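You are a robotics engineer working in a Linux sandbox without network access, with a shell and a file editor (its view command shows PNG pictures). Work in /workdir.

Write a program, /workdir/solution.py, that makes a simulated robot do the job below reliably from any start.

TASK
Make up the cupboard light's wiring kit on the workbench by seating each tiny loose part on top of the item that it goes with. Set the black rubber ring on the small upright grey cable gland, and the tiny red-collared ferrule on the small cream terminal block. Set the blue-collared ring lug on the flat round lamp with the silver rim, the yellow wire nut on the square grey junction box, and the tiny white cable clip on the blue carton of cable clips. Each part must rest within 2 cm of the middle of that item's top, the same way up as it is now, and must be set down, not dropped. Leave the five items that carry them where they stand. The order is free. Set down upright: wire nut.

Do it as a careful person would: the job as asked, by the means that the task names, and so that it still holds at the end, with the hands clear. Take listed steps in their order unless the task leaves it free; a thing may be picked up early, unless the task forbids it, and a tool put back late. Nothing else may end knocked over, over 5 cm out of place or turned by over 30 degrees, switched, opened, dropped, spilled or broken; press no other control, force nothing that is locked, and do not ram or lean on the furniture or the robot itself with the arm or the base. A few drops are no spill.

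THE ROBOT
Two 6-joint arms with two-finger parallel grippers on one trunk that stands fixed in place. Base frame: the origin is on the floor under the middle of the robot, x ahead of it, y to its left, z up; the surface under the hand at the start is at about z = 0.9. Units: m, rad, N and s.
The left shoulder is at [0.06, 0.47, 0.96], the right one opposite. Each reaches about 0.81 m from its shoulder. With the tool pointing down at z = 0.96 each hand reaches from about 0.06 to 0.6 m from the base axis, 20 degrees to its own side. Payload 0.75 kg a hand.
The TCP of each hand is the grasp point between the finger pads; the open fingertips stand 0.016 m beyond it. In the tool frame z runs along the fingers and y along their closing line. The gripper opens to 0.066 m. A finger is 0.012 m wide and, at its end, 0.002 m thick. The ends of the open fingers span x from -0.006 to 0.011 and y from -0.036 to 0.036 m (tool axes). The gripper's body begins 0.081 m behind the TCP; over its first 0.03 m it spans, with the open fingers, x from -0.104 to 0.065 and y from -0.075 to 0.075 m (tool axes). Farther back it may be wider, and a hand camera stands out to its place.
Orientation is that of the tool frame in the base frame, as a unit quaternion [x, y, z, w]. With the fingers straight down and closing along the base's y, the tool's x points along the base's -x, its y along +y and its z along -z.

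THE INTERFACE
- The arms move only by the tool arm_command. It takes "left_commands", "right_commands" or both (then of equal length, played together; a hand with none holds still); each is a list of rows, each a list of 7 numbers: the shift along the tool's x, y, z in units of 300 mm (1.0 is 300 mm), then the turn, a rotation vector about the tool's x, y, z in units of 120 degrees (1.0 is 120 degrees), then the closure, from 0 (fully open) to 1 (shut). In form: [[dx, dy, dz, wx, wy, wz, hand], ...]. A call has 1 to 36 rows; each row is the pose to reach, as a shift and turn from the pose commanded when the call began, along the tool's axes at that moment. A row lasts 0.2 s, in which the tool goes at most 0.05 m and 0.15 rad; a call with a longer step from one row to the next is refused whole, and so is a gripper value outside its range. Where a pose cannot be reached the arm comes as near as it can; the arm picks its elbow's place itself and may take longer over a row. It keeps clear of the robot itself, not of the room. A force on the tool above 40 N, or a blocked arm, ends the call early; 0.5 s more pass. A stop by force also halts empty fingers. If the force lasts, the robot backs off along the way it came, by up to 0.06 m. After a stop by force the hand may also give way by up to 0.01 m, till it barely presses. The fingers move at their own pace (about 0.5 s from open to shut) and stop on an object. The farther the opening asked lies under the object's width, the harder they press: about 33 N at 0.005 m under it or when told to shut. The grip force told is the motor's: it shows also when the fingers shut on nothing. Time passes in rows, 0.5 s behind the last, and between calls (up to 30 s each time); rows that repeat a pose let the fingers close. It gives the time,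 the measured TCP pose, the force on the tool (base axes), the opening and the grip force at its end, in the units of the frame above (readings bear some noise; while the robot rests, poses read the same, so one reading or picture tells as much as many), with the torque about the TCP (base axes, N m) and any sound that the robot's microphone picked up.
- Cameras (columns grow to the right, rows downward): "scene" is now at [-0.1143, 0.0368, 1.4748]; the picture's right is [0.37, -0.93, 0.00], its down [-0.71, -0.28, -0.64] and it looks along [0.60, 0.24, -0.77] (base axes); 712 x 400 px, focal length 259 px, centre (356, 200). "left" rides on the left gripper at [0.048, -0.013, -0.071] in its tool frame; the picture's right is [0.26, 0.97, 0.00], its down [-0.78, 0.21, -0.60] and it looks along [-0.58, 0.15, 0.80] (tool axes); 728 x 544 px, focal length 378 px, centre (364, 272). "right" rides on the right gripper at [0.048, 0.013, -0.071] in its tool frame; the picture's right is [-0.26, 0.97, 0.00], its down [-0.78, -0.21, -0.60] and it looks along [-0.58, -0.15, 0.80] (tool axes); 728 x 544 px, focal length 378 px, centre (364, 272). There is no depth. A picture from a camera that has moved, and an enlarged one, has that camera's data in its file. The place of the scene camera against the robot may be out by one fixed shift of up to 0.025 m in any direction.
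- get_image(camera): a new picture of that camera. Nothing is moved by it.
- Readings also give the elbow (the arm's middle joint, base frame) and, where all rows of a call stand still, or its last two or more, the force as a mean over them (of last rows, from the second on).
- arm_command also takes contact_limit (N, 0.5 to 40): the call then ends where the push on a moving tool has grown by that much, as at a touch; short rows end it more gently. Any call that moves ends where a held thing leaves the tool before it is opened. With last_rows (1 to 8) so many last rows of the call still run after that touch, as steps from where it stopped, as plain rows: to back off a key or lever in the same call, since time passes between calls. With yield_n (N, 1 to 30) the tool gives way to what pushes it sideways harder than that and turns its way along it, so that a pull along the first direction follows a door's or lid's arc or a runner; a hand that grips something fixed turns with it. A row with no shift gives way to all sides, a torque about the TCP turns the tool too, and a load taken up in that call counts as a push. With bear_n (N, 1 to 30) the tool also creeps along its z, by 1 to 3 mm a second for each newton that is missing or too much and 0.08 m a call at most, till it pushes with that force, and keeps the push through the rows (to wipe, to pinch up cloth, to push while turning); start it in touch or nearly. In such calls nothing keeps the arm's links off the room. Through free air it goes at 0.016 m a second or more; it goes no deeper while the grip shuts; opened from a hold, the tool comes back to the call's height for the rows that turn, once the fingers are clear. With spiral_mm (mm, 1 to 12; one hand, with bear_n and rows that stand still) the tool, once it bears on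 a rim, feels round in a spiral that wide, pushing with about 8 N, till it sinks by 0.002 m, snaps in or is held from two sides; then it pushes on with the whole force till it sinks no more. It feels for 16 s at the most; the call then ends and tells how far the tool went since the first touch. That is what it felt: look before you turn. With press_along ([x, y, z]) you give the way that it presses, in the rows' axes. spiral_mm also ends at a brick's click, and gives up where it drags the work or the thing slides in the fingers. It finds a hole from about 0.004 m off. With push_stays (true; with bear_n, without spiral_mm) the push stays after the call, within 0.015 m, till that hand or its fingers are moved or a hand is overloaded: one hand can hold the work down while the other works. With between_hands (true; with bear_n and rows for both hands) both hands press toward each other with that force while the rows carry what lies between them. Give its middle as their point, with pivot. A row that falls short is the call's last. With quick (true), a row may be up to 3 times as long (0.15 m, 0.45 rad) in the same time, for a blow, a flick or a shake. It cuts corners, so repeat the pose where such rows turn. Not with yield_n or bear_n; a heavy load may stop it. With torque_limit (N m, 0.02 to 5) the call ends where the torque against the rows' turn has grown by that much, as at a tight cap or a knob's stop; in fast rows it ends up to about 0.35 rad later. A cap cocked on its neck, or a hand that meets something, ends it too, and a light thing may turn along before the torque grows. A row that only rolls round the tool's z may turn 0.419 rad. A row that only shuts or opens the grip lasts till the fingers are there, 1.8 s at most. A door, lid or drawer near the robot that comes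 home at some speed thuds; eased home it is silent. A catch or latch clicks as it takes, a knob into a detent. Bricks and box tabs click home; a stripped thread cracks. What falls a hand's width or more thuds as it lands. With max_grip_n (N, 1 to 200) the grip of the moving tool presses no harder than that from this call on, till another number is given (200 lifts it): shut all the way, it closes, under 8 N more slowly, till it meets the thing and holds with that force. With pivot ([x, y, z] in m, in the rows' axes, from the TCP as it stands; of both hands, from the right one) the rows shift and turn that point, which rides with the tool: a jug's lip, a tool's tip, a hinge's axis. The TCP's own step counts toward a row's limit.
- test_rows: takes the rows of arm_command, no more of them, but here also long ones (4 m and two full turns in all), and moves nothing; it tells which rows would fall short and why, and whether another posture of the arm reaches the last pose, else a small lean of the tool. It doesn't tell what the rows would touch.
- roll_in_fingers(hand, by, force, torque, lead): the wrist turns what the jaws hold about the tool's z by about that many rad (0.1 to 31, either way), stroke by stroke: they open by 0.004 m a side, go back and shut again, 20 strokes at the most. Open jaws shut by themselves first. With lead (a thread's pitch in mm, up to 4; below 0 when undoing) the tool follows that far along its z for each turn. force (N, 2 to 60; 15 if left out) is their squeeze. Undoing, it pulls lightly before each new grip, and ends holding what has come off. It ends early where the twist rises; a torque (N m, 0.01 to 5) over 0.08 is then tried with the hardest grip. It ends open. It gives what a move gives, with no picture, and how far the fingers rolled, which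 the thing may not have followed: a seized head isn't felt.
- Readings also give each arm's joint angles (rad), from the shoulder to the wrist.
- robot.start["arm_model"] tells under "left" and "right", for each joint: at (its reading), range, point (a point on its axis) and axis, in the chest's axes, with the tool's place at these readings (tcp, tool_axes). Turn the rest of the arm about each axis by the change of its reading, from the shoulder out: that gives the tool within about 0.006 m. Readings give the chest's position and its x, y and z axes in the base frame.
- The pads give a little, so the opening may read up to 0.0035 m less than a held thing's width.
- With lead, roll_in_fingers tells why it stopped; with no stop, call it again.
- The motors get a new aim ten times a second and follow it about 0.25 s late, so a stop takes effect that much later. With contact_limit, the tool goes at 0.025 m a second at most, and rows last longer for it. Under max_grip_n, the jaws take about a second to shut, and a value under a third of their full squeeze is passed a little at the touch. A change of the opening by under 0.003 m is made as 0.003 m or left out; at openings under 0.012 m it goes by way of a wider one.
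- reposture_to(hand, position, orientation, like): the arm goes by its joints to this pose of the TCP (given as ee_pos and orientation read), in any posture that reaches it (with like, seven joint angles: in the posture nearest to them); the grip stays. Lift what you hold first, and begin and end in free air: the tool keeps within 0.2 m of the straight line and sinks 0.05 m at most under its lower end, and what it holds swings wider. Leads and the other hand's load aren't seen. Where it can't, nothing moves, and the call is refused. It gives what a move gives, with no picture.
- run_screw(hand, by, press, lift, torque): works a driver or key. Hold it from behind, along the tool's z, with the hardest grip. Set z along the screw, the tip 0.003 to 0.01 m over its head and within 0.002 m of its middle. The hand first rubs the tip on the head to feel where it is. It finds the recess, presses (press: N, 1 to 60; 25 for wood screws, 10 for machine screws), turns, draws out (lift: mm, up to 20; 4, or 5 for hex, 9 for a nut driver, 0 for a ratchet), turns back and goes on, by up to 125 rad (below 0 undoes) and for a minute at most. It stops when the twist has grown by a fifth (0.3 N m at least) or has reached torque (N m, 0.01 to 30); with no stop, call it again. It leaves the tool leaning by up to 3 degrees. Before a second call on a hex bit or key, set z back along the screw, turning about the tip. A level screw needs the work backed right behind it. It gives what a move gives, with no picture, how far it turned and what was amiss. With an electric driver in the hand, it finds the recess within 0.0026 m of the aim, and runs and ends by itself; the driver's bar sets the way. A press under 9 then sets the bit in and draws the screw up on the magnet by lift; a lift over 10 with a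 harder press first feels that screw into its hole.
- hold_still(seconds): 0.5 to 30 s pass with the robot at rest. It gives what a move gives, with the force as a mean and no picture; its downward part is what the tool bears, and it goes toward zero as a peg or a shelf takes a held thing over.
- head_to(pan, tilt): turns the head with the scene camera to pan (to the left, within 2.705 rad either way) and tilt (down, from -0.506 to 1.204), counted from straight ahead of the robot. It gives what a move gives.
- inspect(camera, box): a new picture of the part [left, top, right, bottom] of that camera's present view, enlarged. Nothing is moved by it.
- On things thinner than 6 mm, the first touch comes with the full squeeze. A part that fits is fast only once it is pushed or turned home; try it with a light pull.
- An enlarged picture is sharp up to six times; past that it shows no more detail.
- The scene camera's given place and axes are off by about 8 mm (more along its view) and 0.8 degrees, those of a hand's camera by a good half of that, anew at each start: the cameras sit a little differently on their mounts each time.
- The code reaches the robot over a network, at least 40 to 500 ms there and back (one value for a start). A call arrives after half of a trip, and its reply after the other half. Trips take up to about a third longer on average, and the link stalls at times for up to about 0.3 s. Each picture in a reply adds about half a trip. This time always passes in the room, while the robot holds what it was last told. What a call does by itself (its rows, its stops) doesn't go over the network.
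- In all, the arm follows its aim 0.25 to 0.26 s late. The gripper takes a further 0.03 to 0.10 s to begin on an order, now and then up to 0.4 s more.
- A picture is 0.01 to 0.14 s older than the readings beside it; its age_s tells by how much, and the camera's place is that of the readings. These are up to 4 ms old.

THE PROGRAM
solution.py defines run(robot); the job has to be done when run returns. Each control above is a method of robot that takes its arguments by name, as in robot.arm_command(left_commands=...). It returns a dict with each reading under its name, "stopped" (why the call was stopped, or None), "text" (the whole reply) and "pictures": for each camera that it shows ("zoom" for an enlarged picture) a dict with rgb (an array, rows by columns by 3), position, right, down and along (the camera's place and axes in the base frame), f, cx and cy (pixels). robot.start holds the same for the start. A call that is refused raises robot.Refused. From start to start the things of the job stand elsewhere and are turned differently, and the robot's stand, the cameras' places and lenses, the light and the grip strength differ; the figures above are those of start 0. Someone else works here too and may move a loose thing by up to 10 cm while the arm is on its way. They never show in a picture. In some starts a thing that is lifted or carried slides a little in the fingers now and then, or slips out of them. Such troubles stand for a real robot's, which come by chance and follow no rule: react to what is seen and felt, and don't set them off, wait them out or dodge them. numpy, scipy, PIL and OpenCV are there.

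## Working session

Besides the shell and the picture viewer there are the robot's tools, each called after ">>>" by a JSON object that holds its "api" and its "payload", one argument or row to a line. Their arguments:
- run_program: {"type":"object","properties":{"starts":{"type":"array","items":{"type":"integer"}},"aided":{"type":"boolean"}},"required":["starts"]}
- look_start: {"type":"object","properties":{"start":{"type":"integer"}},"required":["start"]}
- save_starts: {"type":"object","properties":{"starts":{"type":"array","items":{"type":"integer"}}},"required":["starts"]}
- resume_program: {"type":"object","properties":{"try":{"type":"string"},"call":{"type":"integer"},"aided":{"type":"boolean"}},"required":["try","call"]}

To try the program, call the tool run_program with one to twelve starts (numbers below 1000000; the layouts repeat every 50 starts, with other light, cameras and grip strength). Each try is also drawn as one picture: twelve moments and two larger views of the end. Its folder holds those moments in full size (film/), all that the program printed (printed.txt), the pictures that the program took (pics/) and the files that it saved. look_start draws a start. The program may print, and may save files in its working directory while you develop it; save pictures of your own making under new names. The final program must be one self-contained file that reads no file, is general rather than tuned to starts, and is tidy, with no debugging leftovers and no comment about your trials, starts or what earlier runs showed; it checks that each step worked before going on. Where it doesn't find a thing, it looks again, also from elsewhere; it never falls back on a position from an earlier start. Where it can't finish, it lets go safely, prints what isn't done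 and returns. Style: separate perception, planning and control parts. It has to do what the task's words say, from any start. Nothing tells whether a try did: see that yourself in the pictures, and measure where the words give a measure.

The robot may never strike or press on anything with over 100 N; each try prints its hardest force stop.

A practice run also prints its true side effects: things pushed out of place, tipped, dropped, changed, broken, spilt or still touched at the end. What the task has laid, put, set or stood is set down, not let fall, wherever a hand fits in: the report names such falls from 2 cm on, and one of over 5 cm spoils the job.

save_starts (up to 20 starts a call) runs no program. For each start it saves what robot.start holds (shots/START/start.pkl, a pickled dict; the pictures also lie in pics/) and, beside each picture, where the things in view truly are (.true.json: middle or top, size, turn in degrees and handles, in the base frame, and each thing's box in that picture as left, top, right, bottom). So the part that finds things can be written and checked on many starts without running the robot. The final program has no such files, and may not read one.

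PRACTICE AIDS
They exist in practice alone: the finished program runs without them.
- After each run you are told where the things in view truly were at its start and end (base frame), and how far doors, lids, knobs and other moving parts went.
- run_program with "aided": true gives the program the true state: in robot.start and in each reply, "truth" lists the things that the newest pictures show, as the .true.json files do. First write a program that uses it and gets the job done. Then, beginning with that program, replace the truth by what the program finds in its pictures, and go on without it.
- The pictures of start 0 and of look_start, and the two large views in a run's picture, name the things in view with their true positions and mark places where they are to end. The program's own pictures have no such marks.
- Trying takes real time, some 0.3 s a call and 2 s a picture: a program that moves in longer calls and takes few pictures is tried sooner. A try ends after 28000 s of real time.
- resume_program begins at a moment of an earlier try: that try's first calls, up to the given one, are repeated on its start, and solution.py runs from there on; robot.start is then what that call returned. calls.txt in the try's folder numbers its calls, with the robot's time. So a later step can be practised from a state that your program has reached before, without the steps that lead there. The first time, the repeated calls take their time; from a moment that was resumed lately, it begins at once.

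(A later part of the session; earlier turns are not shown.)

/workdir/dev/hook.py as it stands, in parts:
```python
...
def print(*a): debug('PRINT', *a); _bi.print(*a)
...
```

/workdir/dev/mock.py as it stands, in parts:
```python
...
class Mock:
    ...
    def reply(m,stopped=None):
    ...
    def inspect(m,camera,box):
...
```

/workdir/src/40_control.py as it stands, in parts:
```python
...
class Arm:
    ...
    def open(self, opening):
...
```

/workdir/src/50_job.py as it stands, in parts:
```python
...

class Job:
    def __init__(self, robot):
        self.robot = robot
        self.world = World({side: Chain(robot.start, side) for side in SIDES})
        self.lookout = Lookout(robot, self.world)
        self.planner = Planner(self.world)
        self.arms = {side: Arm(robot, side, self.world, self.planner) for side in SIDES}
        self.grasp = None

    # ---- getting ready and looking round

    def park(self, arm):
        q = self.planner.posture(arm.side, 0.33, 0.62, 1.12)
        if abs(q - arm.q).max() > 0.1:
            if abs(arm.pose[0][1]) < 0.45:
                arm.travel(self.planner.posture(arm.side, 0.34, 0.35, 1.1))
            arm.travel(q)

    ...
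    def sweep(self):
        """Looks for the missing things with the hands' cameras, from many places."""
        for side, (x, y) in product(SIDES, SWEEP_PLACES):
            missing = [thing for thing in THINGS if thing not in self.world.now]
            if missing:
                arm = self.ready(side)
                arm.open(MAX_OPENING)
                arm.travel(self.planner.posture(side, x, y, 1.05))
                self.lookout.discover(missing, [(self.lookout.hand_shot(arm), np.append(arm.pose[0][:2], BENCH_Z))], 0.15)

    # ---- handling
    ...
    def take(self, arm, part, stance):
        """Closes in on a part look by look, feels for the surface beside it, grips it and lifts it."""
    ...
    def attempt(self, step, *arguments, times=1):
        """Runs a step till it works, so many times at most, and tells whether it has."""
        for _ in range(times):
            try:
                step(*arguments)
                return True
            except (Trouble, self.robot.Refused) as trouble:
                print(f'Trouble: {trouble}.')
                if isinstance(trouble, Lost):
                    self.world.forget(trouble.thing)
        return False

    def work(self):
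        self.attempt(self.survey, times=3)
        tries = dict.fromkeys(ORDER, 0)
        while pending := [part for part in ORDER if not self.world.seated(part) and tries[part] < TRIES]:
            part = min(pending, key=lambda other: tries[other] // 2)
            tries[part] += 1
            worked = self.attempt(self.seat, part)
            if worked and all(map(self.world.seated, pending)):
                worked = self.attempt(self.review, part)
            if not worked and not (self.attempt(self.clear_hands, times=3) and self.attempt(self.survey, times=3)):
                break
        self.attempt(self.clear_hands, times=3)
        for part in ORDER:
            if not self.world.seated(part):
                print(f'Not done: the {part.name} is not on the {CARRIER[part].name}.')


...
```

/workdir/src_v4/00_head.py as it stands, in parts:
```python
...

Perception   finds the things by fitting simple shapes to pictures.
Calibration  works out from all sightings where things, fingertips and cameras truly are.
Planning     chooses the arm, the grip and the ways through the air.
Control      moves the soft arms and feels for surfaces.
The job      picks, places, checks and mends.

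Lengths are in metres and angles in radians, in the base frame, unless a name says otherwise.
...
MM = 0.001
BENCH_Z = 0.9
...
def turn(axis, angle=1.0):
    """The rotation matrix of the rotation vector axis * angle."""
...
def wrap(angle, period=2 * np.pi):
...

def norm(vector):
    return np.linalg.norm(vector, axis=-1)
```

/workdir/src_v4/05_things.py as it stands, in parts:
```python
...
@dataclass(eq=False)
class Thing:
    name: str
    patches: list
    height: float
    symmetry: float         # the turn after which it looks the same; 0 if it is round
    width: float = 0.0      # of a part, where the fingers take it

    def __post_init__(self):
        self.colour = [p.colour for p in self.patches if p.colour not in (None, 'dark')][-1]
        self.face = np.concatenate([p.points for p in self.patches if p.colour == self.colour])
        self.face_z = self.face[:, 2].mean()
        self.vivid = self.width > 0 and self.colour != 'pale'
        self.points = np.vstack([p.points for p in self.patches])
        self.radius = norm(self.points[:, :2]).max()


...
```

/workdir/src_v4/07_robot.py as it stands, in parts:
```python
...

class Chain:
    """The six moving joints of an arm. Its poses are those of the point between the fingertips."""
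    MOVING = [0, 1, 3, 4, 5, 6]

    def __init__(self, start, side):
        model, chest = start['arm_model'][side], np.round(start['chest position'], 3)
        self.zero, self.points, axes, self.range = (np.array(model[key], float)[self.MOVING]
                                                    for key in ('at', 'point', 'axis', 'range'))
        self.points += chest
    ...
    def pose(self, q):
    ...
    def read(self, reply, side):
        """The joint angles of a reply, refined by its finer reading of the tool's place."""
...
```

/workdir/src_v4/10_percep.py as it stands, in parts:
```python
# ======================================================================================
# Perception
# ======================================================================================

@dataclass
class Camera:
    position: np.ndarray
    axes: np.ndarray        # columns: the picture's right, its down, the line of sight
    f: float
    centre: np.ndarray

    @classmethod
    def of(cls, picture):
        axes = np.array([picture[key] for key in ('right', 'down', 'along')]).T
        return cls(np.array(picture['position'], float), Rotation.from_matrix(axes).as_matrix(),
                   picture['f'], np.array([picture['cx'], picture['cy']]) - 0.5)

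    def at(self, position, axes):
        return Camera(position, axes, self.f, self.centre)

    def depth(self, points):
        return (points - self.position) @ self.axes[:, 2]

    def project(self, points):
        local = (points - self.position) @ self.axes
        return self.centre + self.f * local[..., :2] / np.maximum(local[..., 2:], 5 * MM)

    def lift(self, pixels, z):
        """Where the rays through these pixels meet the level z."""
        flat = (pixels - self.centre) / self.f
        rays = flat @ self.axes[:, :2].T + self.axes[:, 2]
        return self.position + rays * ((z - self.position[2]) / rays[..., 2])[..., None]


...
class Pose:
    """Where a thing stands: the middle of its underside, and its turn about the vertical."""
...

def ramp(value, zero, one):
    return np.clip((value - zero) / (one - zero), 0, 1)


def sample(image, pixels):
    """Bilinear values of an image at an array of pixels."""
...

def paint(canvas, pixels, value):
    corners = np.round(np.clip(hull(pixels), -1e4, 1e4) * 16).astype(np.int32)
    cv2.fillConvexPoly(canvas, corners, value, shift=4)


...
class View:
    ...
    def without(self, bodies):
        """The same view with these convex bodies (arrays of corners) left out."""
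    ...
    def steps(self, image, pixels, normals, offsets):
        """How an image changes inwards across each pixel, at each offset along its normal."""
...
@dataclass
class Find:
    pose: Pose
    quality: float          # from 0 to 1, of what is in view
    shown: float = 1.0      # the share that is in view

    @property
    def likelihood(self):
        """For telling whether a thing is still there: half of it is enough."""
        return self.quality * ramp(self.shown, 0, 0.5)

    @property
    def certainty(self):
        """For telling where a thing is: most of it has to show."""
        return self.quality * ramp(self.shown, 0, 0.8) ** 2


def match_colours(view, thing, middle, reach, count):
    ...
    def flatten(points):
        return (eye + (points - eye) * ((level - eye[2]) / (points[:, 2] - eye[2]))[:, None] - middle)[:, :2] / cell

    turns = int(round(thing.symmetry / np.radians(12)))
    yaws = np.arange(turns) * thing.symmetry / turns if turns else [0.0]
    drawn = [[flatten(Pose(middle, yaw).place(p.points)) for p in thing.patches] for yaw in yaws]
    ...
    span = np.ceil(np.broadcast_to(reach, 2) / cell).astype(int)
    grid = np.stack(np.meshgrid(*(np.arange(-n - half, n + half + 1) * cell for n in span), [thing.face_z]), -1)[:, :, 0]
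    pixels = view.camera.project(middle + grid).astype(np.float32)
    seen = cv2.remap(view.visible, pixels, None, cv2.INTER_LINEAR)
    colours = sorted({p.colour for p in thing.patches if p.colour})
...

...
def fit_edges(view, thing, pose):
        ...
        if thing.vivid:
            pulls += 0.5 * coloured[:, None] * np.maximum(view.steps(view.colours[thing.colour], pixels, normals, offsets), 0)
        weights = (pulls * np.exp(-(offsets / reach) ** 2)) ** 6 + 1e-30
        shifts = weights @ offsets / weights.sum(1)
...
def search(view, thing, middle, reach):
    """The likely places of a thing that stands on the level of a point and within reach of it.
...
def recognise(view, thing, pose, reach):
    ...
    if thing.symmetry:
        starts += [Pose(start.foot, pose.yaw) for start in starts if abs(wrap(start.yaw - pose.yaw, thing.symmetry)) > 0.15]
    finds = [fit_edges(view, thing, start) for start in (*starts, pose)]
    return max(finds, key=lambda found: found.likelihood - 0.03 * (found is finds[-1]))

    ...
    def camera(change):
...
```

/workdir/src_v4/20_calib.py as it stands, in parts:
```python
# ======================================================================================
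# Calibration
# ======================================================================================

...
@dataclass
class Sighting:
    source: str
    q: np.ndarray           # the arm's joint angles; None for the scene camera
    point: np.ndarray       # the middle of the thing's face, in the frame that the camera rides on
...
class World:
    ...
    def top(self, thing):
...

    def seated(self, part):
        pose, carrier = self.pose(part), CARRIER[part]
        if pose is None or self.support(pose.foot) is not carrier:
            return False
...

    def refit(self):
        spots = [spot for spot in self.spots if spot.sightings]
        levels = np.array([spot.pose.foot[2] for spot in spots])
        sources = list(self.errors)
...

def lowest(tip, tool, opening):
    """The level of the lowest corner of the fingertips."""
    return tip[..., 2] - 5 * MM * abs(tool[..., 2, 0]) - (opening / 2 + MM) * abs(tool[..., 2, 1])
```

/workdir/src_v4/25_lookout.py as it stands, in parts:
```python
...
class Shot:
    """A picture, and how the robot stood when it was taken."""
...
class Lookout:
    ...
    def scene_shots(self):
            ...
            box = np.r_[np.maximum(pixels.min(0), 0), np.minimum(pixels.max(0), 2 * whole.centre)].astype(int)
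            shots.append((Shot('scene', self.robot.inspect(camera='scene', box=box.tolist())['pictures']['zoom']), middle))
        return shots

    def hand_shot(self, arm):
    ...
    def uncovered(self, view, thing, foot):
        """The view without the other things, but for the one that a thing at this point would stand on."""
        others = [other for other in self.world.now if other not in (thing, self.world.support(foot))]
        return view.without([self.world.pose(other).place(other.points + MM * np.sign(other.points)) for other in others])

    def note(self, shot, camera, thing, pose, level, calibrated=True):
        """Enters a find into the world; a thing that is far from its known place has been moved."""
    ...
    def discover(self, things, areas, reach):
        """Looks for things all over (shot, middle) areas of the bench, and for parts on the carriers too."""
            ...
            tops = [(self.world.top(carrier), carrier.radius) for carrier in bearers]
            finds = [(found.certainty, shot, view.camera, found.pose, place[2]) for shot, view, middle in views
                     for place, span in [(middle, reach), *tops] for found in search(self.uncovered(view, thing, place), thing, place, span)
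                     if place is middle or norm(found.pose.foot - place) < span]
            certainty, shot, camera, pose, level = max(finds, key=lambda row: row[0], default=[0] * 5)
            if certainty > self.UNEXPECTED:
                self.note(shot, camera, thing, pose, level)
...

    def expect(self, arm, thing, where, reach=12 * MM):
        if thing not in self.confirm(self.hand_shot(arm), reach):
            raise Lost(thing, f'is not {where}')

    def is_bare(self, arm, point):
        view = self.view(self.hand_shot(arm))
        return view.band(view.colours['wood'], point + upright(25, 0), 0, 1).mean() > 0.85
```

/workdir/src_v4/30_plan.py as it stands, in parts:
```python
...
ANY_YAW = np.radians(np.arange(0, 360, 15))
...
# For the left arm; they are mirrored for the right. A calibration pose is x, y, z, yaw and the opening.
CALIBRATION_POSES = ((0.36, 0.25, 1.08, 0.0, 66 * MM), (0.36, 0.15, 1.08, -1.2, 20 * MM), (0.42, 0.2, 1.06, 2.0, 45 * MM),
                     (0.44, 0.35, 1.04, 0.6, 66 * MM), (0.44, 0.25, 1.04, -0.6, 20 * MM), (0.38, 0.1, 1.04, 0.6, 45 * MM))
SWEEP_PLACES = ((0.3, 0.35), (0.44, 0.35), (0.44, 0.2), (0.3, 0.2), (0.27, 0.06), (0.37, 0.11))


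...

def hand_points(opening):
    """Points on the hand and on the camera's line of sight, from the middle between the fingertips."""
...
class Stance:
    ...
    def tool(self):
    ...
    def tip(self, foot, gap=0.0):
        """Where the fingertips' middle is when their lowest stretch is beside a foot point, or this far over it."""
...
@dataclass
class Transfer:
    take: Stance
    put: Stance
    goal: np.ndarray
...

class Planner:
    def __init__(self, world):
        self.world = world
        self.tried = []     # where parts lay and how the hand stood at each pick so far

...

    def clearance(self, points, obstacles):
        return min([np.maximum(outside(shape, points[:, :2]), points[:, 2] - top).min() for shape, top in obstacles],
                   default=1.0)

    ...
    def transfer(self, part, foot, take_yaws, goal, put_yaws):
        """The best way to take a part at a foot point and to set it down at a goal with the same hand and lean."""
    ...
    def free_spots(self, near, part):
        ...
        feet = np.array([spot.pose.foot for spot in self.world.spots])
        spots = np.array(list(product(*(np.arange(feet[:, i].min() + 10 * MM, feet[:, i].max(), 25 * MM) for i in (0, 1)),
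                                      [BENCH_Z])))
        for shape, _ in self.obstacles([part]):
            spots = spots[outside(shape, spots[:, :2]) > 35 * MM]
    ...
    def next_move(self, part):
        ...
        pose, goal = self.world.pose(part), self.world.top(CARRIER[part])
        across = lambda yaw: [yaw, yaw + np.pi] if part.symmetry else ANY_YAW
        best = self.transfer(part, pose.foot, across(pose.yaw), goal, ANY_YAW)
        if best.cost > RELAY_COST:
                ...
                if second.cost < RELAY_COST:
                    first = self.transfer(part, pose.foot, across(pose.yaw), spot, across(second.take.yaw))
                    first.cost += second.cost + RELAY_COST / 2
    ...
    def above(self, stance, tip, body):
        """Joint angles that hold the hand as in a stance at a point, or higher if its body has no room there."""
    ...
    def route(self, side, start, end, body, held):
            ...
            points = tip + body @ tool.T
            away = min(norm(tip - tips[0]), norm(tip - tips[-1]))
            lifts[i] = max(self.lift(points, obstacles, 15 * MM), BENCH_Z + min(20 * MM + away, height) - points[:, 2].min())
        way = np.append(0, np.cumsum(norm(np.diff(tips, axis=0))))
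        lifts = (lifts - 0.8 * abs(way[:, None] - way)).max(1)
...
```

```bash
cd /workdir; python - <<'E'
def edit(p,*pairs):
    s=open(p).read()
    for a,b in pairs:
        assert s.count(a)==1,(p,a,s.count(a))
        s=s.replace(a,b)
    open(p,'w').write(s)
BAR='# '+'='*86+'\n'
edit('src/00_head.py',('''Perception   finds the things by fitting simple shapes to pictures.
Calibration  works out from all sightings where things, fingertips and cameras truly are.
Planning     chooses the arm, the grip and the ways through the air.
Control      moves the soft arms and feels for surfaces.
The job      picks, places, checks and mends.
''','''Perception   fits simple shapes to pictures, and works out from all sightings and touches
             where the things, the fingertips and the cameras truly are.
Planning     chooses the arm, the grip and the ways through the air.
Control      moves the soft arms and feels for surfaces.
The job      picks, places, checks and mends.
'''),('''def norm(vector):
    return np.linalg.norm(vector, axis=-1)
''','''def norm(vector):
    return np.linalg.norm(vector, axis=-1)


def ramp(value, zero, one):
    """From 0 at one value to 1 at another, and no farther."""
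    return np.clip((value - zero) / (one - zero), 0, 1)
'''))
edit('src/05_things.py',('''class Thing:
    name: str''','''class Thing:
    """A thing's shape and colours, from the middle of its underside. Its face is what has its telling colour."""
    name: str'''))
edit('src/07_robot.py',('''class Chain:''','''def lowest(tip, tool, opening):
    """The level of the lowest corner of the fingertips."""
    return tip[..., 2] - 5 * MM * abs(tool[..., 2, 0]) - (opening / 2 + MM) * abs(tool[..., 2, 1])


class Chain:'''))
edit('src/10_percep.py',('# Perception\n','# Perception: shapes in a picture\n'),
('''def ramp(value, zero, one):
    return np.clip((value - zero) / (one - zero), 0, 1)


''',''),
('''class Camera:
    position''','''class Camera:
    """A pinhole camera."""
    position'''),
('''def paint(canvas, pixels, value):
''','''def paint(canvas, pixels, value):
    """Fills the convex hull of some pixels."""
'''),
('''class Find:
    pose''','''class Find:
    """A thing's pose as one picture tells it, and how well the thing fits there."""
    pose'''),
('''    grid = np.stack(np.meshgrid(*(np.arange(-n - half, n + half + 1) * cell for n in span), [thing.face_z]), -1)[:, :, 0]
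''','''    xs, ys = (np.arange(-n - half, n + half + 1) * cell for n in span)
    grid = np.stack(np.meshgrid(xs, ys, [thing.face_z]), -1)[:, :, 0]
'''),
('''            pulls += 0.5 * coloured[:, None] * np.maximum(view.steps(view.colours[thing.colour], pixels, normals, offsets), 0)
''','''            gains = view.steps(view.colours[thing.colour], pixels, normals, offsets)
            pulls += 0.5 * coloured[:, None] * np.maximum(gains, 0)
'''),
('''        starts += [Pose(start.foot, pose.yaw) for start in starts if abs(wrap(start.yaw - pose.yaw, thing.symmetry)) > 0.15]
''','''        starts += [Pose(start.foot, pose.yaw) for start in starts
                   if abs(wrap(start.yaw - pose.yaw, thing.symmetry)) > 0.15]
'''))
edit('src/20_calib.py',('# Calibration\n','# Perception: where things and hands truly are\n'),
('''def lowest(tip, tool, opening):
    """The level of the lowest corner of the fingertips."""
    return tip[..., 2] - 5 * MM * abs(tool[..., 2, 0]) - (opening / 2 + MM) * abs(tool[..., 2, 1])


''',''),
('''class Sighting:
    source''','''class Sighting:
    """Where one camera has seen a thing."""
    source'''),
('''    def seated(self, part):
''','''    def seated(self, part):
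        """Whether a part is known to rest near the middle of its carrier's top."""
'''),
('''    def refit(self):
''','''    def refit(self):
        """Fits the errors of the arms and the scene camera, and the places of the things, all at once."""
'''))
s=open('src/25_lookout.py').read(); open('src/25_lookout.py','w').write(BAR+'# Perception: looking\n'+BAR+'\n'+s)
edit('src/25_lookout.py',
('''            shots.append((Shot('scene', self.robot.inspect(camera='scene', box=box.tolist())['pictures']['zoom']), middle))
''','''            reply = self.robot.inspect(camera='scene', box=box.tolist())
            shots.append((Shot('scene', reply['pictures']['zoom']), middle))
'''),
('''        return view.without([self.world.pose(other).place(other.points + MM * np.sign(other.points)) for other in others])
''','''        return view.without([self.world.pose(other).place(other.points + MM * np.sign(other.points))
                             for other in others])
'''),
('''            finds = [(found.certainty, shot, view.camera, found.pose, place[2]) for shot, view, middle in views
                     for place, span in [(middle, reach), *tops] for found in search(self.uncovered(view, thing, place), thing, place, span)
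''','''            finds = [(found.certainty, shot, view.camera, found.pose, place[2])
                     for shot, view, middle in views
                     for place, span in [(middle, reach), *tops]
                     for found in search(self.uncovered(view, thing, place), thing, place, span)
'''),
('''    def expect(self, arm, thing, where, reach=12 * MM):
''','''    def expect(self, arm, thing, where, reach=12 * MM):
        """Takes a picture with a hand's camera, which has to show the thing near its known place."""
'''),
('''    def is_bare(self, arm, point):
''','''    def is_bare(self, arm, point):
        """Whether a hand's camera shows nothing but wood round a point."""
'''))
edit('src/30_plan.py',
('''CALIBRATION_POSES = ((0.36, 0.25, 1.08, 0.0, 66 * MM), (0.36, 0.15, 1.08, -1.2, 20 * MM), (0.42, 0.2, 1.06, 2.0, 45 * MM),
                     (0.44, 0.35, 1.04, 0.6, 66 * MM), (0.44, 0.25, 1.04, -0.6, 20 * MM), (0.38, 0.1, 1.04, 0.6, 45 * MM))
''','''CALIBRATION_POSES = (
    (0.36, 0.25, 1.08, 0.0, 66 * MM), (0.36, 0.15, 1.08, -1.2, 20 * MM), (0.42, 0.2, 1.06, 2.0, 45 * MM),
    (0.44, 0.35, 1.04, 0.6, 66 * MM), (0.44, 0.25, 1.04, -0.6, 20 * MM), (0.38, 0.1, 1.04, 0.6, 45 * MM))
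'''),
('''        spots = np.array(list(product(*(np.arange(feet[:, i].min() + 10 * MM, feet[:, i].max(), 25 * MM) for i in (0, 1)),
                                      [BENCH_Z])))
''','''        xs, ys = (np.arange(feet[:, i].min() + 10 * MM, feet[:, i].max(), 25 * MM) for i in (0, 1))
        spots = np.array(list(product(xs, ys, [BENCH_Z])))
'''),
('''            away = min(norm(tip - tips[0]), norm(tip - tips[-1]))
            lifts[i] = max(self.lift(points, obstacles, 15 * MM), BENCH_Z + min(20 * MM + away, height) - points[:, 2].min())
''','''            floor = BENCH_Z + min(20 * MM + min(norm(tip - tips[0]), norm(tip - tips[-1])), height)
            lifts[i] = max(self.lift(points, obstacles, 15 * MM), floor - points[:, 2].min())
'''),
('''class Transfer:
    take''','''class Transfer:
    """One pick and one placing."""
    take'''),
('''class Planner:
''','''class Planner:
    """Chooses stances and ways by reach, by the room round the things and by what has been tried."""

'''),
('''        across = lambda yaw: [yaw, yaw + np.pi] if part.symmetry else ANY_YAW
        best = self.transfer(part, pose.foot, across(pose.yaw), goal, ANY_YAW)''','''        best = self.transfer(part, pose.foot, across(part, pose.yaw), goal, ANY_YAW)'''),
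('''self.transfer(part, pose.foot, across(pose.yaw), spot, across(second.take.yaw))''','''self.transfer(part, pose.foot, across(part, pose.yaw), spot, across(part, second.take.yaw))'''),
('''def hand_points(opening):''','''def across(part, yaw):
    """The hand's turns at which its fingers close across a part that lies at this turn."""
    return [yaw, yaw + np.pi] if part.symmetry else ANY_YAW


def hand_points(opening):'''),
('''    def clearance(self, points, obstacles):
''','''    def clearance(self, points, obstacles):
        """How near these points come to an obstacle, from its side or from above."""
'''))
edit('src/50_job.py',
('''                self.lookout.discover(missing, [(self.lookout.hand_shot(arm), np.append(arm.pose[0][:2], BENCH_Z))], 0.15)
''','''                below = np.append(arm.pose[0][:2], BENCH_Z)
                self.lookout.discover(missing, [(self.lookout.hand_shot(arm), below)], 0.15)
'''),
('''class Job:
''','''class Job:
    """Seats the parts one by one, checks each step, and starts a part anew when a step has not worked."""

'''),
('''    def park(self, arm):
''','''    def park(self, arm):
        """Takes an arm to its own side, out of the scene camera's view of the work."""
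'''),
('''    def work(self):
''','''    def work(self):
        """The whole job. A part that has failed twice waits till the others have had their turn."""
'''))
E
tail -c 200 src/20_calib.py | cat -A | tail -4; cat src/*.py > /tmp/final.py; awk 'length>120{print NR": "length}' /tmp/final.py; python - <<'E'
import ast,re
s=open('/tmp/final.py').read(); t=ast.parse(s)
names=[n.name for n in ast.walk(t) if isinstance(n,(ast.FunctionDef,ast.ClassDef))]+[x.id for n in t.body if isinstance(n,ast.Assign) for x in ast.walk(n.targets[0]) if isinstance(x,ast.Name)]
print('unused',[n for n in names if len(re.findall(r'\b'+n+r'\b',s))<2 and not n.startswith('__')])
L=s.split('\n')
for i,l in enumerate(L):
    if (l.startswith(('def ','class ','@')) and not L[i-1].startswith('@') and not(L[i-1]==''and(L[i-2]==''or L[i-2].startswith('# =')))) or (l=='' and L[i-1]==''and L[i-2]==''): print('blank',i,l)
print(len(L))
E
```

```text
        for spot, place, level in zip(spots, places.reshape(-1, 2), levels):$
            spot.pose = Pose(np.append(place, level), spot.pose.yaw)$
$
$
unused ['run']
1410
```

```bash
cd /workdir; python - <<'E'
p='src/50_job.py'; s=open(p).read()
s=s.replace("except (Trouble, self.robot.Refused) as trouble:","except (Trouble, self.robot.Refused, ValueError, cv2.error) as trouble:")
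open(p,'w').write(s)
E
cat src/*.py > solution.py; python -c "import solution"; cd dev; export OMP_NUM_THREADS=1 OPENBLAS_NUM_THREADS=1; timeout 400 python mock.py 7 2>&1 | tail -8; cd ..; grep -n -i -E "debug|pickle|open\(.*'|truth" solution.py; wc -l solution.py
```

```text
Traceback (most recent call last):
  File "/workdir/dev/mock.py", line 101, in <module>
    print(''.join(l for l in open('debug.txt') if '-v' in sys.argv or not any(k in l for k in('truth','] T ','] PT ','] E ','] G ','    set','mount'))))
                             ~~~~^^^^^^^^^^^^^
FileNotFoundError: [Errno 2] No such file or directory: 'debug.txt'
1409 solution.py
```

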